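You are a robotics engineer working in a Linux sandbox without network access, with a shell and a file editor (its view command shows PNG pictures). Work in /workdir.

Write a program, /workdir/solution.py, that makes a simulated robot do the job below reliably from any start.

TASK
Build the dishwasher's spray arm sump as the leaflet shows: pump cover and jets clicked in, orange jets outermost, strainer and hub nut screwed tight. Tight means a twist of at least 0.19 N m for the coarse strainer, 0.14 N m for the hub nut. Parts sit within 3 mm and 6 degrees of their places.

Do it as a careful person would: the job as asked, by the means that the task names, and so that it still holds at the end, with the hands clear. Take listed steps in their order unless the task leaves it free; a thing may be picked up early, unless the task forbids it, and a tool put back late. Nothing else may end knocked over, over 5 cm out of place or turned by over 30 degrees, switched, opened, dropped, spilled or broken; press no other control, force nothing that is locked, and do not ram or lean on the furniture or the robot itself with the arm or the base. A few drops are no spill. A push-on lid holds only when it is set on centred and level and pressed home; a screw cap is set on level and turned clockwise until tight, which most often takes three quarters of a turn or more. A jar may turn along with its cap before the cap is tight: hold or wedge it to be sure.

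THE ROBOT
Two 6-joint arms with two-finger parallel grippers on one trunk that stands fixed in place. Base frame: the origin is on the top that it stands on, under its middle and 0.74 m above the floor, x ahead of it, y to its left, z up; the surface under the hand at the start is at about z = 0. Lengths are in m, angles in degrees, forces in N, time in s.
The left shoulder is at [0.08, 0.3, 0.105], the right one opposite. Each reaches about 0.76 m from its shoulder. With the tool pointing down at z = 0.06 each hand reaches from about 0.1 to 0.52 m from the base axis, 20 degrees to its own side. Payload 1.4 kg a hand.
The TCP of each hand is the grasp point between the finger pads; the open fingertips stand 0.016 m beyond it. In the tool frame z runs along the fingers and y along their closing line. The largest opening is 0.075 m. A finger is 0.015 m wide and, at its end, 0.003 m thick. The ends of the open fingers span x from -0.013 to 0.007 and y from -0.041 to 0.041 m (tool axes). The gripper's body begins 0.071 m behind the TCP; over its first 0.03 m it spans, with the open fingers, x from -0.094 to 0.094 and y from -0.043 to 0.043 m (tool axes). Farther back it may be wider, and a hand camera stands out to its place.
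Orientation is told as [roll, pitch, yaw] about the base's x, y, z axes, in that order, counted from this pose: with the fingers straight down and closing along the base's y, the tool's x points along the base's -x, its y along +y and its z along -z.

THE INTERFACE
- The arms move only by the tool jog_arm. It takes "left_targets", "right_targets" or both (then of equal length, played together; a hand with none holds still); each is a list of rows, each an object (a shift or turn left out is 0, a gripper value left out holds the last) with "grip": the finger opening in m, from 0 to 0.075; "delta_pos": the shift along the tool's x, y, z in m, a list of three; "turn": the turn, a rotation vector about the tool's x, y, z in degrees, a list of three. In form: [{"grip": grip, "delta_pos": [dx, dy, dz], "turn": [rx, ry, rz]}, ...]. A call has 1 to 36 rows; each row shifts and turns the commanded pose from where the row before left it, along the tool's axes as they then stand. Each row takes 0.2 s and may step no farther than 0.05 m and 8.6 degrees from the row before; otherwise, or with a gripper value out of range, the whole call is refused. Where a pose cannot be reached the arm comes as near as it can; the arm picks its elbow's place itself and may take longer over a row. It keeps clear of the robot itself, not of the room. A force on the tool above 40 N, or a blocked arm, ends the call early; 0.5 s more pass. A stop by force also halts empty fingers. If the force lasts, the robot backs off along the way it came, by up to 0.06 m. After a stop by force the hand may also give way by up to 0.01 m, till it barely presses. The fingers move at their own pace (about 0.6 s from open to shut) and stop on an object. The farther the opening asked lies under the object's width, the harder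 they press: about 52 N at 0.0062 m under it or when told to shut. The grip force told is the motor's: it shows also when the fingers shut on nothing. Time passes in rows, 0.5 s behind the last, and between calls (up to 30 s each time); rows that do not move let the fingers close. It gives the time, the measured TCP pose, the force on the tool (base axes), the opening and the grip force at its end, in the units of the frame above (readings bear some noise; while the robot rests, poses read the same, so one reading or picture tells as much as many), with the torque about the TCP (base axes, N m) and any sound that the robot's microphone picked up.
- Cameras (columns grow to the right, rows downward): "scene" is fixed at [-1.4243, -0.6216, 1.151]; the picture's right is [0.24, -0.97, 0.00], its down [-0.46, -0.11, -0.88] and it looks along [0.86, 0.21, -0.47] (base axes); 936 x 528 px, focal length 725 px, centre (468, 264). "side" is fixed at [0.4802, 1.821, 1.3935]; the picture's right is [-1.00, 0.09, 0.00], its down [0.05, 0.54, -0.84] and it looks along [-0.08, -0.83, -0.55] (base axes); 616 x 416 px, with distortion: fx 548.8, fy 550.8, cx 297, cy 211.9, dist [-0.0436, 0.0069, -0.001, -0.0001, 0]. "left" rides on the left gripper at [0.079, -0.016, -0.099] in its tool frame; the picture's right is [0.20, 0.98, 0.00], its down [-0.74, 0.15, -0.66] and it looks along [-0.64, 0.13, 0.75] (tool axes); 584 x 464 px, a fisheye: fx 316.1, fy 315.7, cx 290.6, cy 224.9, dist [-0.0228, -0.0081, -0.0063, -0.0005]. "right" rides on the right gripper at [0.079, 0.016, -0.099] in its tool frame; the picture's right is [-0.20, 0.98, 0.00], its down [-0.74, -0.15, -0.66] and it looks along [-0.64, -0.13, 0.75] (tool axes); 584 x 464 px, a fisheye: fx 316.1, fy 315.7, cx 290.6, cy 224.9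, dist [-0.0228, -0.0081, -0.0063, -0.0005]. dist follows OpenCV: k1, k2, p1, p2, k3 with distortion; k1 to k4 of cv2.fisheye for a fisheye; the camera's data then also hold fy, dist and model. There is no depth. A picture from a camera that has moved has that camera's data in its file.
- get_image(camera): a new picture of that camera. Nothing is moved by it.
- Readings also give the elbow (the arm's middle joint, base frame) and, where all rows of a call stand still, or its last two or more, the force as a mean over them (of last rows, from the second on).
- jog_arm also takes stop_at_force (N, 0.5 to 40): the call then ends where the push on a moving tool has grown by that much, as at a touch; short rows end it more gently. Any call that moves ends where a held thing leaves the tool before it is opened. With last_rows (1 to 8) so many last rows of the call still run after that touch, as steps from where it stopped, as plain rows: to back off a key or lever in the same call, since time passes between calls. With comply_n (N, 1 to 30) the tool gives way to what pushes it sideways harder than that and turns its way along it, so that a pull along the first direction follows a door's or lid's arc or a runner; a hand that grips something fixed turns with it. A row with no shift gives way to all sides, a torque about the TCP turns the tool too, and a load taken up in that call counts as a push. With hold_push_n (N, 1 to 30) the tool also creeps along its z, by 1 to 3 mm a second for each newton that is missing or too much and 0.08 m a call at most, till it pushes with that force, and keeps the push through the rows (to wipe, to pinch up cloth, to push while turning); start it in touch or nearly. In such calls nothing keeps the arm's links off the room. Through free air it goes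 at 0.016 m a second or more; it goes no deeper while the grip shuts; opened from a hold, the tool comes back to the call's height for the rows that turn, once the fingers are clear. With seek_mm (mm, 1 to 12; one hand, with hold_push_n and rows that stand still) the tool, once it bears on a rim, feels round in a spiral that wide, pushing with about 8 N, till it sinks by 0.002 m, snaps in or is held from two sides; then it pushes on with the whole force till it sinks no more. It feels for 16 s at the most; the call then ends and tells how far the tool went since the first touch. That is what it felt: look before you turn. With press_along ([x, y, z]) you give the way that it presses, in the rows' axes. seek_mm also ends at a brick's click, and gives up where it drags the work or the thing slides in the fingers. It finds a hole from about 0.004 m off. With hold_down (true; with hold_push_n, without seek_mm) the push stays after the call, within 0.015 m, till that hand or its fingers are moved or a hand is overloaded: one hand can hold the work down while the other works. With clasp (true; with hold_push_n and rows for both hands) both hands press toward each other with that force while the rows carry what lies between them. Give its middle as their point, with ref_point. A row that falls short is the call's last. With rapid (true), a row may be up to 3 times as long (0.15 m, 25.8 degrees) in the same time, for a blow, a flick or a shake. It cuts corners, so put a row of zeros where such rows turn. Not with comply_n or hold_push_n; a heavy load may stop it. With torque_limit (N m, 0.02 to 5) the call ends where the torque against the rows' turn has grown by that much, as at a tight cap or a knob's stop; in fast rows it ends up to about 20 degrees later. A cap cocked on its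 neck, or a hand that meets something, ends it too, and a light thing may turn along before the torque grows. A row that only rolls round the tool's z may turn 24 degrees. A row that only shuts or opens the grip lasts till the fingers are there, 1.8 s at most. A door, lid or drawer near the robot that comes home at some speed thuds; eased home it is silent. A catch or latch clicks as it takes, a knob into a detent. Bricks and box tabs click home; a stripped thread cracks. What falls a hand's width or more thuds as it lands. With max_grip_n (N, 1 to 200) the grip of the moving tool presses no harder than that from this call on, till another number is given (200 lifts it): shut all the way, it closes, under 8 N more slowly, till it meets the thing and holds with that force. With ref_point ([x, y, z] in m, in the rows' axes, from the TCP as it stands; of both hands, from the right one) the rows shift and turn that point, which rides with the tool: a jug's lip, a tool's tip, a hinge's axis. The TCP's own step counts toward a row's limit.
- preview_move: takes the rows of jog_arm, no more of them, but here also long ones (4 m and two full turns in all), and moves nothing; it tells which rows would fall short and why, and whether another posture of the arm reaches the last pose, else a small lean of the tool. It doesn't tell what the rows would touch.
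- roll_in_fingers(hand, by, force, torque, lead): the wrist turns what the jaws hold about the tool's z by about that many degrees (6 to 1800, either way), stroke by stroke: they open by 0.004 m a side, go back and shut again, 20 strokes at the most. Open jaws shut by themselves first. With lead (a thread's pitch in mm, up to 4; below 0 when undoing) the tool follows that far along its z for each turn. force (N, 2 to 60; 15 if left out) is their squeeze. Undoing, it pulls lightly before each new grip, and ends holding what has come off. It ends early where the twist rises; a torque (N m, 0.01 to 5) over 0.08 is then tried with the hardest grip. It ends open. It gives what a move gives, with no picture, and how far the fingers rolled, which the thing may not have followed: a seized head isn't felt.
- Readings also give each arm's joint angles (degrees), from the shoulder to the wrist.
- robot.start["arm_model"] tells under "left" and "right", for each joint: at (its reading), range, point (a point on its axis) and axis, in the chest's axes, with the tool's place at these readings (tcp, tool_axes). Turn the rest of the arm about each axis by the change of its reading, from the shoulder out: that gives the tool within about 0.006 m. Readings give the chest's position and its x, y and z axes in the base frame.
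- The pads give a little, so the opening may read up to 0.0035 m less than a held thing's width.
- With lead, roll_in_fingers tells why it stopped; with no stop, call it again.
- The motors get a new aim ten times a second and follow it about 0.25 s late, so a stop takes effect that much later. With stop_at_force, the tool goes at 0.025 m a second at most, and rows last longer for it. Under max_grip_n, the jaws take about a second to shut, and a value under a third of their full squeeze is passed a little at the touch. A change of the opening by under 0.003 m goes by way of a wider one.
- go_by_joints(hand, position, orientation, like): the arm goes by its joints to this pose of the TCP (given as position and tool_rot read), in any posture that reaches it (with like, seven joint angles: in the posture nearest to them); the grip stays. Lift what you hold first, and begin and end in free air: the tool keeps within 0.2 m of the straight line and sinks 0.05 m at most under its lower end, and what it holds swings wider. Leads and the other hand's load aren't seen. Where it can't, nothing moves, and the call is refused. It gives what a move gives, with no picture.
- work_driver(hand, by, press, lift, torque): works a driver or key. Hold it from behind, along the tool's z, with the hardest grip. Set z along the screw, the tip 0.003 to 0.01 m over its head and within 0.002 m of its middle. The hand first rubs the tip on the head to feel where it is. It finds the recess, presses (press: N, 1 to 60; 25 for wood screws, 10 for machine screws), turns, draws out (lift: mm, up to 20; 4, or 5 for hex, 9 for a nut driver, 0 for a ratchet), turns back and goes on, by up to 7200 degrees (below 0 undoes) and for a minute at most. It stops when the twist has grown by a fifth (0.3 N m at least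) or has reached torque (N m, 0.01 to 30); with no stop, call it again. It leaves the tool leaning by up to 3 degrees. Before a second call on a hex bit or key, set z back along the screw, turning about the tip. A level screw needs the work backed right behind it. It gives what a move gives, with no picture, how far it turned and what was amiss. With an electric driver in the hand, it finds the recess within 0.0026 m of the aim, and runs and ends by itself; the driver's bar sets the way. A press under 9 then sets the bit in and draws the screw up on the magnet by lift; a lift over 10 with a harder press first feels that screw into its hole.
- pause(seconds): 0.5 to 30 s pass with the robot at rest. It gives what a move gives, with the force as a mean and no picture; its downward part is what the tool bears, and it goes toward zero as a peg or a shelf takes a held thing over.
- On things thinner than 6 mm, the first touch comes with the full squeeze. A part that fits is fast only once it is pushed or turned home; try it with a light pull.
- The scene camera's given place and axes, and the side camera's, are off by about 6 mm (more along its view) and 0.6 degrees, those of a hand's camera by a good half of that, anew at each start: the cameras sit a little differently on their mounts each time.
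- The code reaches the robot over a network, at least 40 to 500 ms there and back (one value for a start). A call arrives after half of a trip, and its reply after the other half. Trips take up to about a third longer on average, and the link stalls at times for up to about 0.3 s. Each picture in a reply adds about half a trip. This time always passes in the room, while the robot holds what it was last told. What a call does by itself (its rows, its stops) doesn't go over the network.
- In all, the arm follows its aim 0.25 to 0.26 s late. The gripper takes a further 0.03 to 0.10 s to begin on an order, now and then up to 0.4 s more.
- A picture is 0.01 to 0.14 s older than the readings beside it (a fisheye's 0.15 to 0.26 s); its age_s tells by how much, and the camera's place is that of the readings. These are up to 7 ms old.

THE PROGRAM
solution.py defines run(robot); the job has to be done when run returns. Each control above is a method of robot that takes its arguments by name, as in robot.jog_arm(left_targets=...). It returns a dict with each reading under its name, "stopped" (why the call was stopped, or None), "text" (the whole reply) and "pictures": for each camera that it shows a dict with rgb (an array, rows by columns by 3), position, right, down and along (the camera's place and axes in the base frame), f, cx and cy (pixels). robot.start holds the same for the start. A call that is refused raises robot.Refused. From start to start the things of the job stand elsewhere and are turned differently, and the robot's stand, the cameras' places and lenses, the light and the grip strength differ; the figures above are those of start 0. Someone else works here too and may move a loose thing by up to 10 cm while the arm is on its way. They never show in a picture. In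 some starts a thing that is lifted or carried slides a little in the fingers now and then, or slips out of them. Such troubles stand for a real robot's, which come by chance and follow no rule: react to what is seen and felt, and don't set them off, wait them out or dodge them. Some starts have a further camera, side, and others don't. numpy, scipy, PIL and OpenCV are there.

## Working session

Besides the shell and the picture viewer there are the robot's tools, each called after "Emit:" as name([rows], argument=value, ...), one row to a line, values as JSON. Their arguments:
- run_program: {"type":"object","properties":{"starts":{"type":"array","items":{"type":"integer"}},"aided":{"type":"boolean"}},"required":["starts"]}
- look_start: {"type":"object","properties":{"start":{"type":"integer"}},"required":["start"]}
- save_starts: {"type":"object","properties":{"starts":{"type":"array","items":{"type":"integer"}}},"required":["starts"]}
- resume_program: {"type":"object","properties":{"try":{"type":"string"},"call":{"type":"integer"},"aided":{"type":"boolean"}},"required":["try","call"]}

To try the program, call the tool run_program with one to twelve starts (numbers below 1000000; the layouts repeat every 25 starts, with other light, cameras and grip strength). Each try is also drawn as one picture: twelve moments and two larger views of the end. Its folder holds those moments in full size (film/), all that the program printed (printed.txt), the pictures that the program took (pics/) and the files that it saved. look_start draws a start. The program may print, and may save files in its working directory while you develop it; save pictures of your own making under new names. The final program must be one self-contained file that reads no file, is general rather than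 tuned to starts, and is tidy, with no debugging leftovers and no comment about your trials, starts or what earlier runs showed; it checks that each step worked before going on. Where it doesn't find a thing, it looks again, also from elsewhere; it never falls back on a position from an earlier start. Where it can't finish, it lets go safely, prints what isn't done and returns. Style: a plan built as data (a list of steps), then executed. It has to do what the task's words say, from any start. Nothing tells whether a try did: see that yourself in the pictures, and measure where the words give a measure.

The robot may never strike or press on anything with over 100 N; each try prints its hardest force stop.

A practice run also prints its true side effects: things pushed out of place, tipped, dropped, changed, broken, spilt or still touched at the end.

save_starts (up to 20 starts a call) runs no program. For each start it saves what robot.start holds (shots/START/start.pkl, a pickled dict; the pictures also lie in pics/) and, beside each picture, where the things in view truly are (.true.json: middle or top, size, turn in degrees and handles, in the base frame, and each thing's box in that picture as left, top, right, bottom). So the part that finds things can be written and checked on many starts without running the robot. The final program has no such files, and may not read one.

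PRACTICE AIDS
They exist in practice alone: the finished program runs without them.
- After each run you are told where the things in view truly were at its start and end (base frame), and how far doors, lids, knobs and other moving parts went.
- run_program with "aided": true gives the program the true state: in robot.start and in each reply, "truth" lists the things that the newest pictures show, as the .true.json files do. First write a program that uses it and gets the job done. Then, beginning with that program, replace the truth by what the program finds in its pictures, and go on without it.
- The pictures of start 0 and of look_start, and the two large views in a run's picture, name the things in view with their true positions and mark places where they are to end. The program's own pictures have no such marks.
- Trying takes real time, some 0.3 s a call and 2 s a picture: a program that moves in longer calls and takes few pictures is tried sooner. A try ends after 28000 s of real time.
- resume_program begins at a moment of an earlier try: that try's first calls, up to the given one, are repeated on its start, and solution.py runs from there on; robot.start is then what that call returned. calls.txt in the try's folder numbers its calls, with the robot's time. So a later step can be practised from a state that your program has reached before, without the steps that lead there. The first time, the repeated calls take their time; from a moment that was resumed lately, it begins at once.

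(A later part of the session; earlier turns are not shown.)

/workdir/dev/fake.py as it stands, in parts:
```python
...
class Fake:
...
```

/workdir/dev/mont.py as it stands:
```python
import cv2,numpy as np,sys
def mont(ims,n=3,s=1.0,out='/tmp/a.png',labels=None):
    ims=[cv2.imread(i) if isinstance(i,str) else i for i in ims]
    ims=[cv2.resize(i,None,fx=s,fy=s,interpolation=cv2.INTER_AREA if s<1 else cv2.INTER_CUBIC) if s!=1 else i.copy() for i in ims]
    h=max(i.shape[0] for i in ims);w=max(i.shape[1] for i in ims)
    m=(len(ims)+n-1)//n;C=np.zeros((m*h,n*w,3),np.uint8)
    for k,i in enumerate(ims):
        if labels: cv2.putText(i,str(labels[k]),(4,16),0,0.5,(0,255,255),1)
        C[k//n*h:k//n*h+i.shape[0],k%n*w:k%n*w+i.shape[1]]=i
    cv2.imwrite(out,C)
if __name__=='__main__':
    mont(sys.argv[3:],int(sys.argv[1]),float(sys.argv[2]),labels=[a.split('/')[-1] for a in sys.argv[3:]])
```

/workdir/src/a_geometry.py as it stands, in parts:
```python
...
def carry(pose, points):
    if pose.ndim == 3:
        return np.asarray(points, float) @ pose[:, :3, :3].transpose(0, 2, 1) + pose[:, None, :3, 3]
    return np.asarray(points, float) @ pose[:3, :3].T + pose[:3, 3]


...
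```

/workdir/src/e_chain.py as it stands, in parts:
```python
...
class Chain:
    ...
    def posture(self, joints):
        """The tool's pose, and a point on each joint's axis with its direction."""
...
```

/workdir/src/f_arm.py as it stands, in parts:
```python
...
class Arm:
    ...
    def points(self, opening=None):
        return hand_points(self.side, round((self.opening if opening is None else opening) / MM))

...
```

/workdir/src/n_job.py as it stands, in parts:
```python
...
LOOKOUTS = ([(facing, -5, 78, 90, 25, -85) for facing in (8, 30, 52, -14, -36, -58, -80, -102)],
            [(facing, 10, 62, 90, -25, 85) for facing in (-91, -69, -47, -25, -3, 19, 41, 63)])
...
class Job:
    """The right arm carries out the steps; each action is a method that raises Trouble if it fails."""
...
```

```bash
cd /workdir && cat dev/fit.py | head -80; cat dev/heldviews.py; cat dev/ds.py
```

```text
"""offline: fit model sizes and per-view poses to pictures"""
import sys;sys.path.insert(0,'/workdir/src')
from ld import *
from d_matching import *
def vis_mask(view,shape,pose,others=()):
    eye=carry(inverse(pose),view.eye);e=shape.edges(eye);pts=carry(pose,e.point)
    keep=view.shows(view.project(pts))&~shape.hides(e.point,eye)
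    for o,op in others: keep&=~o.hides(carry(inverse(op),pts),carry(inverse(op),view.eye),.0003)
    return e,keep,eye
def bundle(build,P,free,items,reaches=(4,3,2,2,1.5,1.5),sig=3.,verbose=True):
    """items: dict(view,pose,ways,arg[,others,group]); poses of a group share their amounts"""
    P=dict(P);P0=dict(P);n=len(free);off={};N=n
    for i,it in enumerate(items):
        g=it.setdefault('group',('own',i))
        if g not in off: off[g]=N;N+=len(it['ways'])
    am=np.zeros(N)
    for reach in reaches:
        cache={};Js=[];os_=[];cs=[]
        for it in items:
            a=it.get('arg');o=off[it['group']];k=len(it['ways'])
            if a not in cache: cache[a]=[build(P,a)]+[build({**P,f:P[f]+1e-3},a) for f in free]
            sh=cache[a];now=screw(am[o:o+k]@it['ways'])@it['pose'];v=it['view'];it['now']=now
            e,keep,eye=vis_mask(v,sh[0],now,it.get('others',()))
            it['n']=keep.sum()
            if not keep.any(): continue
            ek=Edges(*(c[keep] for c in e));px,nr=v.trace(ek,now);of,cl=v.find(px,nr,ek.paint,reach)
            J=np.zeros((len(px),N));J[:,o:o+k]=(pixel_motion(v,carry(now,ek.point),it['ways'])*nr).sum(2).T
            for j in range(n):
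                e2=sh[1+j].edges(eye)
                if len(e2.point)==len(e.point): J[:,j]=((v.project(carry(now,e2.point[keep]))-px)*nr).sum(1)/1e-3*sig
            Js.append(J);os_.append(of);cs.append(cl);it['sup']=(np.minimum(2*cl,1)*np.exp(-of**2/2)).mean()
        J,of,cl=map(np.concatenate,(Js,os_,cs));left=of
        for _ in range(4):
            w=cl/(1+(left/(.45*reach))**2)**2/(.6*reach)**2
            H=J.T@(J*w[:,None])+np.eye(N);st=np.linalg.solve(H,J.T@(w*of)-am);left=of-J@st
        am+=st
        for j,f in enumerate(free): P[f]=P0[f]+am[j]*sig
    sd=np.sqrt(np.diag(np.linalg.inv(H)))
    for it in items:
        o=off[it['group']];it['am']=am[o:o+len(it['ways'])];it['now']=screw(it['am']@it['ways'])@it['pose']
    if verbose: print(' '.join('%s=%.2f(%.2f)'%(f,P[f],sd[j]*sig) for j,f in enumerate(free)));print('support',np.round([it.get('sup',0) for it in items],2).tolist()[:70])
    return P
def draw(view,things,s=2,box=None,gamma=1,others=(),mask=False):
    im=view.rgb[...,::-1].copy()
    if gamma!=1: im=(255*(im/255.)**gamma).astype(np.uint8)
    if mask: im[~view.free]=im[~view.free]//2+np.array([60,0,60],np.uint8)
    im=cv2.resize(im,None,fx=s,fy=s,interpolation=cv2.INTER_CUBIC)
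    for shape,pose in things:
        e=view.visible(shape,pose,others)
        if not len(e.point): continue
        px,nr=view.trace(e,pose);of,cl=view.find(px,nr,e.paint,1.5)
        for p,o,c in zip(px,of,cl):
            cv2.circle(im,tuple(int(round(((q+.5)*s-.5)*16)) for q in p),18,(0,255,0) if c>.2 and abs(o)<1 else (0,0,255),-1,cv2.LINE_AA,4)
    if box is not None:
        x0,y0,x1,y1=[int(max(0,b)*s) for b in box];im=im[y0:y1,x0:x1]
    return np.ascontiguousarray(im)
DOWN=np.diag([-1.,1,-1])
def tool(r,h): return frame(r[h+'_position'],Rotation.from_euler('xyz',r[h+'_tool_rot'],degrees=True).as_matrix()@DOWN)
from c_gripper import *
def cover_up(v,p): v.free=v.beside(p)
def mount_of(pic,r,h):
    v=View(pic);v.pose=inverse(tool(r,h))@v.pose
    m=search(v,finger_shape(r[h+'_gripper_width']),np.eye(4),freedom(v.eye,.004,.3))
    return inverse(m.pose)@v.pose
def views(n,start):
    st,S=shots(n);s0=pickle.load(open(f'/workdir/shots/{start}/start.pkl','rb'))
    M={h:mount_of(s0['pictures'][h],s0,h) for h in('left','right')}
    for s in S:
        h=s['h']
        if h not in M: continue
        v=View(s['pic']);s['tool']=tool(s['r'],h);v.pose=s['tool']@M[h];s['mount']=M[h]
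        cover_up(v,[carry(s['tool'],p) for p in gripper_pieces(s['r'][h+'_gripper_width'])]);s['view']=v
    return S
def lv(n,i):
    d=pickle.load(open((run(n) if isinstance(n,int) else n)+'/v/%04d.pkl'%i,'rb'));f,c,t=d['lens']
    v=View(dict(rgb=cv2.imdecode(d['png'],1),f=f[0],fy=f[1],cx=c[0],cy=c[1],dist=t[:4][::-1],position=[0,0,0],right=X,down=Y,along=Z))
    v.pose=d['pose'];v.free=np.unpackbits(d['free'])[:v.free.size].reshape(v.free.shape)>0;v.d=d;return v
def crop(v,p,r=60,s=3,things=(),gamma=1):
    u=v.project(np.array(p)) if len(p)==3 else np.array(p);u=np.clip(u,r,[584-r,464-r])
    return draw(v,things,s,(u[0]-r,u[1]-r,u[0]+r,u[1]+r),gamma)
"""heldviews.py kind-name [box] : montage of held views with model"""
from vw import *
import os
def held(name,runs,every=1):
    for r in sorted(sum([glob.glob('/workdir/runs/%s*'%x) for x in runs],[])):
        L=open(r+'/dev.txt').read().split('\n');ns=[];on=False
        for a,b in zip(L,L[1:]):
            if a.startswith('====='): on=name in a
            if on and a.startswith('  hold') and b.startswith('  look'): ns.append(int(b.split()[1]))
        for n in ns[::every]:
            v=lv(r,n);T=things(v);h=v.d['held'];v.T=T;v.t=T[h];v.n=n
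            v.free[:]=True;cover_up(v,[carry(v.d['tool'],p) for p in gripper_pieces(round(v.d['opening']/MM))])
            v.others=[(Group([q.solid for i,q in enumerate(T) if q and i!=h]),np.eye(4))]
            c=[x for x in v.d['truth'] or [] if name.split()[-1] in x['name']]
            v.true=min(c,key=lambda x:np.linalg.norm(x['centre']-v.t.middle)) if c else None
            yield v
if __name__=='__main__':
    ims=[]
    for name in sys.argv[1].split(','):
        V=list(held(name,['015_start75','015_start83','015_start88','015_start97']));V=[V[i] for i in np.linspace(0,len(V)-1,4).astype(int)]
        for v in V:
            c=v.project(v.t.middle);w=int(.6*316*np.ptp(v.t.kind.corners,axis=0).max()*1.35/np.linalg.norm(v.t.middle-v.eye))
            im=draw(v,[v.t.solid],340/(2*w),(max(0,c[0]-w),max(0,c[1]-w),c[0]+w,c[1]+w),.7,v.others);ims.append(cv2.resize(im,(340,340)))
    mont(ims,4)
"""survey data set: located views + truth"""
from sv import *
from i_kinds import *
import json,os
S=[26,28,29,31,33,37,38,40,42,43,45,47]
NAMES={'pump impeller':IMPELLER,'check valve':VALVE,'steel screen':SCREEN,'fine filter':FILTER,'thrust washer':WASHER,'new spray arm':SPRAY_ARM,'pump cover':COVER,'coarse strainer':STRAINER,'hub nut':NUT,'drive jet':ORANGE_JET,'wash jet':BLUE_JET}
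def truth(n):
    T={}
    for f in glob.glob(f'/workdir/shots/{n%25}/pics/*.true.json'):
        for t in json.load(open(f))['things']: T[t['name'],tuple(t['centre'])]=t
    return list(T.values())
def data(n):
    f='/tmp/loc%d.pkl'%n
    V=allv('/workdir/runs/009_start%d'%n)[:6]
    if not os.path.exists(f): pickle.dump([v.pose for v in located(n)[:6]],open(f,'wb'))
    for v,p in zip(V,pickle.load(open(f,'rb'))): v.raw,v.pose=v.pose,p
    return V
```

```bash
cd /workdir && grep -h -B3 "blocked" runs/015_start{76,88}/dev.txt | grep -v TROUBLE | sed -E 's/hardest press[^|]*(\| stops so far: [0-9]+)?//' | cut -c1-230 | head -40; cat > /tmp/w.py <<'E'
from fake import Fake
from n_job import *
import os;os.chdir('/tmp')
j=Job(Fake(0));c=j.arm.chain
print(c.base,c.shoulder,c.links,c.wrist,c.low,c.high)
for L in LOOKOUTS:
  for q in L:
    p,pts,ax=c.posture(np.array(q,float));h=carry(p,j.arm.points())
    print(q,(pts[3:5,1]*1000).round(),round(h[:,1].min()*1000))
E
dev/py /tmp/w.py
```

```text
  option 55.40 12 0 34.28 -inf
  lay 165.68 True [312.5 60.0 51.8] axis [20.8 0.0 97.8]
grasp coarse strainer width 55.40 tool z [58.2 16.6 -79.6] joints [-49.3 59.0 31.1 72.2 33.3 -31.4]
    c211 r t326 [466.0 -616.7 185.7] w70.2 g0 F [2.8 -2.5 2.3] T[0.06 0.04 0.01] lag [-0.7 8.5 -0.3 -0.8 0.1 0.2]  the right forearm leant on something, up to 40 N | stops so far: 1 | stopped in row 29 (right hand): the arm was bl
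--
  option 55.40 12 0 32.25 -inf
  lay 163.14 True [312.5 60.0 51.8] axis [20.8 0.0 97.8]
grasp coarse strainer width 55.40 tool z [58.5 16.4 -79.5] joints [-49.3 58.9 31.5 71.7 33.4 -31.0]
    c230 r t350 [178.7 -631.1 249.2] w70.2 g0 F [-1.0 0.7 1.8] T[0.12 0.03 0.03] lag [38.4 39.5 -29.4 -20.8 6.3 36.0]  the right forearm leant on something, up to 37 N | stops so far: 2 | stopped in row 9 (right hand): the arm was
--
  option 55.40 12 0 32.19 -inf
  lay 163.06 True [312.5 60.0 51.8] axis [20.8 0.0 97.8]
grasp coarse strainer width 55.40 tool z [58.8 16.1 -79.2] joints [-49.3 58.6 32.3 70.8 33.4 -31.4]
    c249 r t374 [181.9 -632.6 252.3] w70.2 g0 F [-2.1 5.0 -0.6] T[0.33 0.04 0.03] lag [37.9 42.5 -34.1 -17.1 6.8 37.3]  the right forearm leant on something, up to 38 N |  | stopped in row 9 (right hand): the arm was blocked (fore
--
  option 55.40 12 0 32.11 -inf
  lay 160.46 True [312.5 60.0 51.8] axis [20.8 0.0 97.8]
grasp coarse strainer width 55.40 tool z [59.0 17.1 -78.9] joints [-49.4 59.5 30.9 71.8 34.0 -31.1]
    c268 r t399 [183.1 -648.3 244.4] w70.2 g0 F [0.3 -2.7 2.7] T[0.06 0.00 0.08] lag [37.7 42.4 -34.6 -12.2 7.6 41.2]  the right forearm leant on something, up to 22 N |  | stopped in row 8 (right hand): the arm was blocked; the c
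--
  option 55.40 7 0 30.00 -inf
  lay 145.94 True [425.0 -432.5 44.3] axis [49.7 86.1 10.5]
grasp coarse strainer width 55.40 tool z [63.1 0.0 -77.6] joints [-48.2 46.3 55.8 49.4 28.1 -37.6]
    c287 r t424 [258.4 -656.5 205.6] w62.1 g0 F [0.2 -1.1 1.9] T[0.05 0.00 0.06] lag [26.8 25.2 -16.2 -17.0 3.0 25.5]  the right forearm leant on something, up to 13 N |  | stopped in row 11 (right hand): the arm was blocked; the 
--
  option 55.40 18 1 32.25 41.05
  option 55.40 22 1 26.25 41.05
grasp coarse strainer width 55.40 tool z [54.1 32.3 -77.6] joints [-54.5 61.0 29.6 85.6 38.9 -25.8]
    c192 r t307 [436.4 -591.8 182.9] w70.4 g0 F [1.4 -1.1 1.3] T[0.06 -0.04 0.00] lag [-5.3 12.5 -7.3 5.4 3.0 -1.4]  the right forearm leant on something, up to 32 N | stops so far: 1 | stopped in row 24 (right hand): the arm was 
--
  option 55.40 18 1 31.25 41.05
  option 55.40 25 1 23.25 41.05
grasp coarse strainer width 55.40 tool z [52.6 32.5 -78.6] joints [-54.3 62.4 26.7 87.7 38.1 -25.8]
    c211 r t334 [180.4 -619.8 253.2] w70.4 g0 F [-1.1 -5.6 5.0] T[0.11 0.01 0.08] lag [31.6 42.9 -33.8 -9.8 9.2 36.9]  the right forearm leant on something, up to 48 N |  | stopped in row 10 (right hand): the arm was blocked (fore
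[ 0.1 -0.3  0. ] [0.  0.1] [0.3 0.3 0.1] [-0.  -0.  -0.2] [-148.   -88.     8.   -74.2  -88.  -118. ] [173.  118.  161.2 101.8  88.  118. ]
(8, -5, 78, 90, 25, -85) [-267. -264.] -305
(30, -5, 78, 90, 25, -85) [-181. -170.] -212
(52, -5, 78, 90, 25, -85) [-112.  -95.] -136
(-14, -5, 78, 90, 25, -85) [-358. -363.] -403
(-36, -5, 78, 90, 25, -85) [-440. -453.] -504
(-58, -5, 78, 90, 25, -85) [-502. -520.] -587
(-80, -5, 78, 90, 25, -85) [-535. -556.] -643
(-102, -5, 78, 90, 25, -85) [-533. -554.] -655
(-91, 10, 62, 90, -25, 85) [-606. -629.] -722
(-69, 10, 62, 90, -25, 85) [-585. -607.] -725
(-47, 10, 62, 90, -25, 85) [-524. -540.] -683
(-25, 10, 62, 90, -25, 85) [-429. -439.] -585
(-3, 10, 62, 90, -25, 85) [-316. -317.] -473
(19, 10, 62, 90, -25, 85) [-200. -193.] -351
(41, 10, 62, 90, -25, 85) [-99. -84.] -226
(63, 10, 62, 90, -25, 85) [-28.  -7.] -113
```

View /workdir/start0/pics/000_side.png

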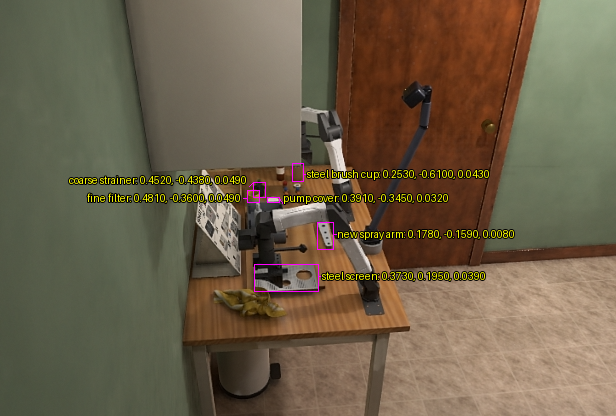

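```bash
cd /workdir && M=1 W=170 dev/lg 015_start88 "strainer 2" "strainer 3" | grep -vE "spot |  tilt |confirm |find " | tail -52
```

```text
 c239 r t365 [438.7 -613.6 37.6] w70.4 g0 F [-6.3 5.5 -2] 
 miss [0.5 0.6 1.4 -0.5 -0.2 -0.5]
 c240 r t366 [439.1 -614 38.1] w70.4 g0 F [-8.1 8.2 -1.6] 
 c241 r t368 [439.2 -614.3 38.7] w54.3 g38 F [-5.2 5.2 -0.7] {'max_grip_n': 40} 
 c242 r t369 [437.5 -613.2 54.9] w54.3 g38 F [-8.9 8.3 -2.8] 
 hold 0.82 71 0.84 73 centre [1 0.1 10.1] turn [0 -0 0.6]
 look 243 0 0 moved [0 0 0] [0 0 0] TRUE [439 -602 42] tilt 83 yaw -152 err [-1.2 -0.3 0.9]
 c244 r t376 [424.4 -422.4 82.1] w54.3 g38 F [7.1 -3.1 1.6] 
 hold 0.81 70 0.84 72 centre [0.9 0.1 10.2] turn [0 -0 0.6]
 look 245 0.69 164 moved [0.3 -1.2 -0.7] [0.1 -0.1 -0] TRUE [422 -433 71] tilt 83 yaw -9 err [-2.4 0.9 -1]
 c246 r t378 [427.6 -419.5 64.7] w54.3 g38 F [6.8 -2.3 1.3] 
 hold 0.81 70 0.84 73 centre [1 0.1 10.2] turn [-0 -0 0.6]
 look 247 0.73 147 moved [0.1 -0.3 -0.4] [0.1 -0 0] TRUE [425 -430 54] tilt 83 yaw -8 err [-2.3 1.1 -1]
 c248 r t380 [428.8 -418.4 61.4] w54.3 g38 F [7.4 -3.9 0.8] 
 c249 r t382 [426.8 -417.2 54.7] w54.3 g38 F [6.3 -3.7 2.3] 
 c250 r t383 [427 -417.1 54.6] w54.3 g38 F [5.1 -1.9 1.4] 
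 c251 r t384 [426.9 -417 54.6] w69.3 g0 F [4 -1.7 1.1] {'max_grip_n': 200} 
 c252 r t386 [421.9 -415.8 78.5] w69.3 g0 F [-0.4 1.5 -3.7] 
 c253 r t388 [421.8 -416.3 118.1] w74.9 g0 F [-6.3 4 -3.6] 
 look 254 0.67 290 moved [0 1.3 0.1] [0 0.1 0.1] 
 c255 r t391 [418.6 -415.4 191.7] w74.9 g0 F [5.4 -1.3 2] 
 look 256 0.64 304 moved [-0.7 0.5 0.2] [0 0.1 0] 
 tilt 0 [(-28, (0.3), 9), (-30, (0.29), 7), (-32, (0.29), 7)]
 tilt 84 [(103, (0.83), 84), (81, (0.76), 83), (66, (0.67), 83)]
 TRUE [418 -423 44] tilt 83 yaw -19 err [-3.3 0.8 -0.7]
 option 55.40 74 3 56.31 41.05
 option 55.40 80 3 44.31 41.05
grasp coarse strainer width 55.40 tool z [-9.1 -31.3 -94.5] joints [-3 31.6 71.7 81.2 -18.5 62.3]
 c257 r t397 [423.7 -400.9 147.3] w69.2 g0 F [-0.3 -0.5 1.3] 
 look 258 0.77 256 moved [0.7 -0.2 -0.1] [-0 -0.2 -0.2] 
 sight coarse strainer 0.82 102 by [-0.4 -0.4 0.2] [-0.1 -0.1 0] at [414.3 -422.6 43.5] TRUE [418 -423 44] tilt 83 yaw -19 err [-3.3 0.8 -0.7]
 c259 r t399 [424.8 -403.6 77.5] w69.2 g0 F [1.2 -0.9 2.3] 
 look 260 0.81 125 moved [-0.2 -0.3 -0.1] [-0 0.1 -0] 
 sight coarse strainer 0.76 93 by [0.1 0 0.2] [-0.8 -0 -0.3] at [414.4 -422.6 43.7] TRUE [418 -423 44] tilt 83 yaw -19 err [-3.7 0.4 -0.5]
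 miss [-2.6 0.8 -5.3 -0.5 0.3 0.1]
 c261 r t401 [422.3 -404 70.9] w69.2 g0 F [1.1 -1.1 2.8] 
 miss [0.4 0.9 1.3 -0.3 -0 0.4]
 c262 r t403 [422 -405.1 62.6] w69.2 g0 F [4.8 0.8 5.7] 
 look 263 0.82 97 moved [0.1 0.7 0.2] [0 -0 0] 
 sight coarse strainer 0.75 93 by [-0.1 -0.1 0.3] [0.1 0 -0.1] at [414.3 -422.7 44] TRUE [418 -423 45] tilt 83 yaw -18 err [-3.6 0.4 -1.3]
 miss [-1.4 -3.7 -7.4 0.1 0 -0.4]
 c264 r t405 [422.8 -405.4 61.5] w69.1 g0 F [6 2.3 11.5] 
 miss [-2 -3.5 -6 0.1 0.4 -0.9]
 c265 r t407 [423.4 -405.4 60.7] w69.1 g0 F [6 1.5 11.4] 
 miss [-2.7 -3.6 -5.1 -0.2 0.8 -0.9]
 c266 r t409 [423.4 -405.4 60.4] w69.1 g0 F [6.6 1.4 11.3] 
 miss [-2.8 -3.6 -4.8 -0.3 1.1 -1]
 c267 r t411 [423.3 -405.3 60.2] w68.9 g0 F [4.1 2.2 11.3] 
 miss [-2.8 -3.8 -4.6 -0.4 1.2 -1.1]
 c268 r t413 [423.3 -405.2 60] w69.1 g0 F [2.8 0.8 10.2] 
TROUBLE the fingers do not get round the coarse strainer
===== screw coarse strainer 3
```

```bash
cd /workdir && dev/py vw.py 015_start88 260 263 && M=1 W=170 dev/lg 015_start88 "strainer 3" "strainer 4" | grep -vE "spot |  tilt |confirm |find " | tail -24;  M=1 W=170 dev/lg 015_start88 "strainer 4" "TW" | grep -vE "spot |  tilt |confirm |find " | grep -A22 "^grasp" | head -26
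```

```text
 sight coarse strainer 0.81 100 by [-0.7 0.4 0.3] [0.3 -0.4 0.5] at [414.6 -423.2 43.1] TRUE [418 -423 45] tilt 83 yaw -18 err [-2.7 -0.6 -2.2]
 c290 r t451 [425 -403.3 76.7] w69.2 g0 F [-1.7 0.6 1.1] 
 look 291 0.76 109 moved [0 -0.2 -0] [-0 0.1 -0] 
 sight coarse strainer 0.74 91 by [-0.3 -0 1.2] [-0.4 0.1 -0] at [414.4 -423.2 44.3] TRUE [418 -423 45] tilt 83 yaw -18 err [-3.4 -0.2 -1.9]
 miss [-3 -0 -4.1 -0.1 0.2 -0.4]
 c292 r t453 [424.8 -403.6 73.4] w69.2 g0 F [-0.2 -1.6 1.7] 
 miss [-2.4 0.1 -0.6 -0.1 -0.2 -0.2]
 c293 r t455 [422.8 -403.6 71.6] w69.2 g0 F [0.7 -0.6 2.1] 
 miss [-0.3 0.1 1.2 0.1 -0.3 0.4]
 c294 r t456 [422.2 -404 63] w69.2 g0 F [6.6 2.6 4.4] 
 look 295 0.75 86 moved [0.1 0.9 0.4] [0 -0 0.1] 
 sight coarse strainer 0.76 93 by [0 0.2 -0.6] [0.3 0.3 0.2] at [414.4 -423 43.7] TRUE [418 -423 45] tilt 83 yaw -18 err [-3.6 -0.2 -0.7]
 miss [-1.7 -5.5 -8.3 0.4 0.7 0.2]
 c296 r t459 [424.5 -404.2 61.3] w69.2 g0 F [7.5 3.7 7.3] 
 miss [-4 -5.2 -5.9 -0.5 1.6 -0.6]
 c297 r t461 [425.1 -404.2 59.3] w69.2 g0 F [6.2 5.1 8.8] 
 miss [-4.9 -5.4 -3.9 -1.3 2.6 -0.9]
 c298 r t463 [425.5 -404.7 58.9] w69.2 g0 F [5.1 6.6 11.3] 
 miss [-5.5 -5 -3.4 -1.4 3.3 -1.2]
 c299 r t465 [426.3 -404.5 58.4] w69.1 g0 F [6.6 5.8 12] 
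 miss [-6.4 -5.2 -2.9 -1.5 3.7 -1.4]
 c300 r t467 [426.5 -404.5 58.2] w69.1 g0 F [6.5 5.6 13.2] 
TROUBLE the fingers do not get round the coarse strainer
===== screw coarse strainer 4
grasp coarse strainer width 55.40 tool z [-9.7 -32.9 -93.9] joints [-2.9 32.4 71 81.5 -19.5 60.9]
 c319 r t502 [412.5 -412.3 144.5] w69.2 g0 F [-7.6 0 -2.9] 
 c320 r t503 [422.1 -400.1 143.7] w69.2 g0 F [-8.4 -0.6 -3.5] 
 look 321 0.77 246 moved [0 -0.3 -0.3] [0 0 -0.1] 
 sight coarse strainer 0.81 101 by [-0.7 0.7 0.2] [0.7 -0.3 0.9] at [414.7 -423 43] TRUE [418 -423 45] tilt 83 yaw -18 err [-2.6 -0.7 -2.2]
 c322 r t506 [425.2 -402 78.1] w69.2 g0 F [1.6 0.9 2.5] 
 look 323 0.74 110 moved [-0 0.9 0.1] [0 0 -0] 
 sight coarse strainer 0.72 87 by [-0.4 0 1.2] [-0.5 -0.2 -0.2] at [414.4 -423 44.2] TRUE [418 -423 45] tilt 83 yaw -18 err [-3.3 -0 -2]
 miss [-3.1 -1.4 -5.7 -0.4 0.4 -0.8]
 c324 r t508 [423.7 -402.8 73.1] w69.2 g0 F [-0.5 0.4 1.8] 
 miss [-1.3 -0.6 -0.4 -0.1 0.1 -0.4]
 c325 r t510 [421.1 -404.1 63.1] w69.2 g0 F [2.1 1.9 6.7] 
 look 326 0.73 87 moved [-0.2 0.3 0.1] [0 0 0] 
 sight coarse strainer 0.74 91 by [0 0.3 -0.1] [0.1 0.4 0] at [414.4 -422.7 44] TRUE [418 -423 45] tilt 83 yaw -18 err [-3.6 0 -0.8]
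 miss [-0.4 -4.3 -7.9 0.1 0.1 -0.4]
 c327 r t512 [422.1 -411.7 52.6] w69.2 g0 F [1.3 1.5 1.9] 
 miss [-1.2 2.8 3 0.1 0.4 -0]
 c328 r t514 [418.1 -413.2 51.6] w69.2 g0 F [0.4 -0.7 1.2] 
 miss [3 4.5 3.9 1.3 -0.5 -0]
 c329 r t515 [416.4 -410.7 54.9] w69.2 g0 F [-7.4 -1.7 -1.8] 
 miss [5 2 0.5 1.2 -1.2 -0.3]
 c330 r t517 [416.9 -410.3 54.1] w69.2 g0 F [-6.7 -1.9 -0.1] 
 miss [4.6 1.7 1.3 1.1 -1.8 -0.2]
```

View /tmp/a.png

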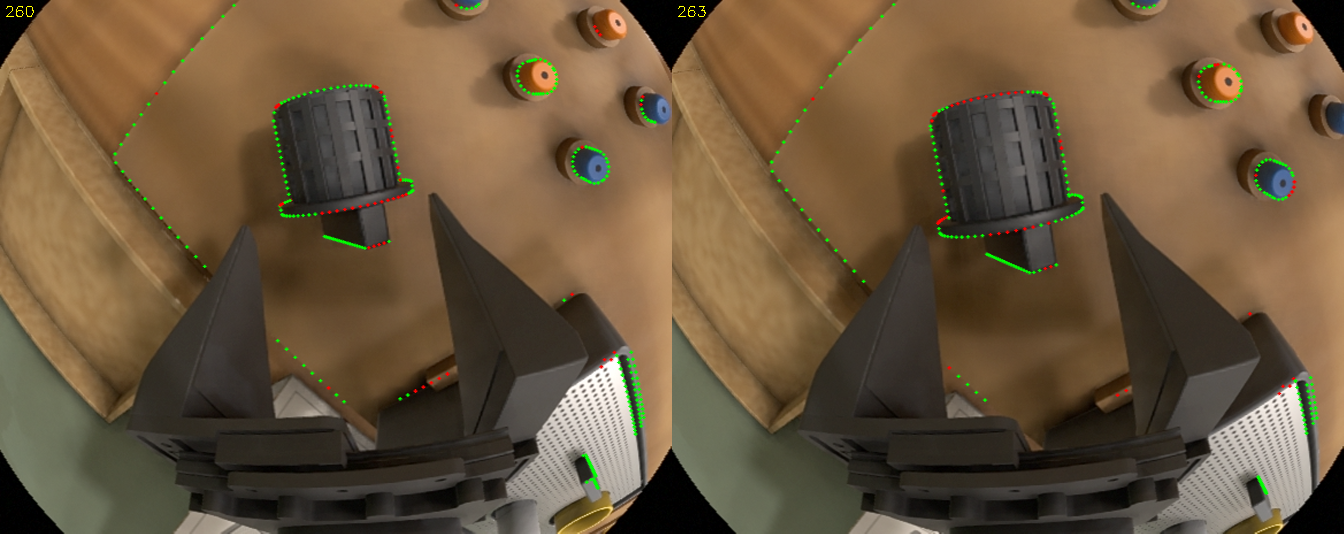

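```bash
cd /workdir && cat > dev/tp <<'E'
#!/bin/bash
# tp run : time at each step + troubles, one line per start
for d in /workdir/runs/$1*; do echo "$(basename $d): $(awk '/^    c[0-9]+ r t/{t=$3} /^=====/{printf "%s%s:%s ", substr($2,1,1), substr($NF=="0"?$(NF-1):$(NF-1) $NF,1,9), t} /^TROUBLE/{sub("TROUBLE ","");printf "[%s] ", substr($0,1,60)} /^CPU/{c=$2} END{print "END", t, "cpu", c}' $d/dev.txt)"; done
E
chmod +x dev/tp; dev/tp 015
```

```text
015_start75: ivalve: iimpeller:t81 [the fingers do not get round the impeller] iimpeller1:t98 ccover:t168 iscreen:t214 ifilter:t307 sstrainer:t381 [the coarse strainer is not where it was] sstrainer1:t445 [the coarse strainer is not where it was] sstrainer2:t477 [the coarse strainer is not where it was] sstrainer3:t510 [the coarse strainer is not where it was] sstrainer4:t542 [the coarse strainer is not where it was] END t582 cpu 56.79
015_start76: ivalve: iimpeller:t101 ccover:t148 iscreen:t196 ifilter:t252 sstrainer:t318 [the arm was stopped: stopped in row 29 (right hand): the arm] sstrainer1:t326 [the arm was stopped: stopped in row 9 (right hand): the arm ] sstrainer2:t350 [the arm was stopped: stopped in row 9 (right hand): the arm ] sstrainer3:t374 [the arm was stopped: stopped in row 8 (right hand): the arm ] sstrainer4:t399 [the arm was stopped: stopped in row 11 (right hand): the arm] END t427 cpu 46.88
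015_start83: ivalve: iimpeller:t85 ccover:t180 iscreen:t227 ifilter:t281 [the fingers do not get round the fine filter] ifilter1:t296 sstrainer:t360 iwasher:t643 iarm:t715 snut:t756 [the hub nut does not come tight] snut1:t1976 cjet:t2513 [the blue jet cannot be set in as it is held] cjet1:t2528 [the blue jet cannot be taken hold of where it lies] cjet2:t2534 [the blue jet cannot be taken hold of where it lies] cjet3:t2537 [the blue jet cannot be taken hold of where it lies] cjet4:t2540 [the blue jet cannot be taken hold of where it lies] END t2547 cpu 94.56
015_start88: ivalve: iimpeller:t85 ccover:t142 iscreen:t181 ifilter:t252 sstrainer:t301 [the arm was stopped: stopped in row 24 (right hand): the arm] sstrainer1:t307 [the arm was stopped: stopped in row 10 (right hand): the arm] sstrainer2:t334 [the fingers do not get round the coarse strainer] sstrainer3:t413 [the fingers do not get round the coarse strainer] sstrainer4:t467 iwasher:t796 [the jaws have not shut on the thrust washer] iwasher1:t815 iarm:t889 snut:t950 [the hub nut does not come tight] snut1:t2234 cjet:t2312 [the blue jet does not sit in its place] cjet1:t2463 aarm:t2557 cjet:t2589 [the blue jet cannot be set in as it is held] cjet1:t2606 [the blue jet cannot be taken hold of where it lies] cjet2:t2611 [the blue jet cannot be taken hold of where it lies] cjet3:t2615 [the blue jet cannot be taken hold of where it lies] cjet4:t2618 [the blue jet cannot be taken hold of where it lies] END t2627 cpu 115.97
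015_start97: ivalve: iimpeller:t81 ccover:t122 iscreen:t177 ifilter:t237 sstrainer:t286 [the coarse strainer has left the fingers] sstrainer1:t505 iwasher:t563 iarm:t633 snut:t676 [the hub nut does not come tight] snut1:t1901 cjet:t2742 [the blue jet cannot be set in as it is held] cjet1:t2762 [the blue jet cannot be taken hold of where it lies] cjet2:t2766 [the blue jet cannot be taken hold of where it lies] cjet3:t2769 [the blue jet cannot be taken hold of where it lies] cjet4:t2772 [the blue jet cannot be taken hold of where it lies] END t2778 cpu 90.30
```

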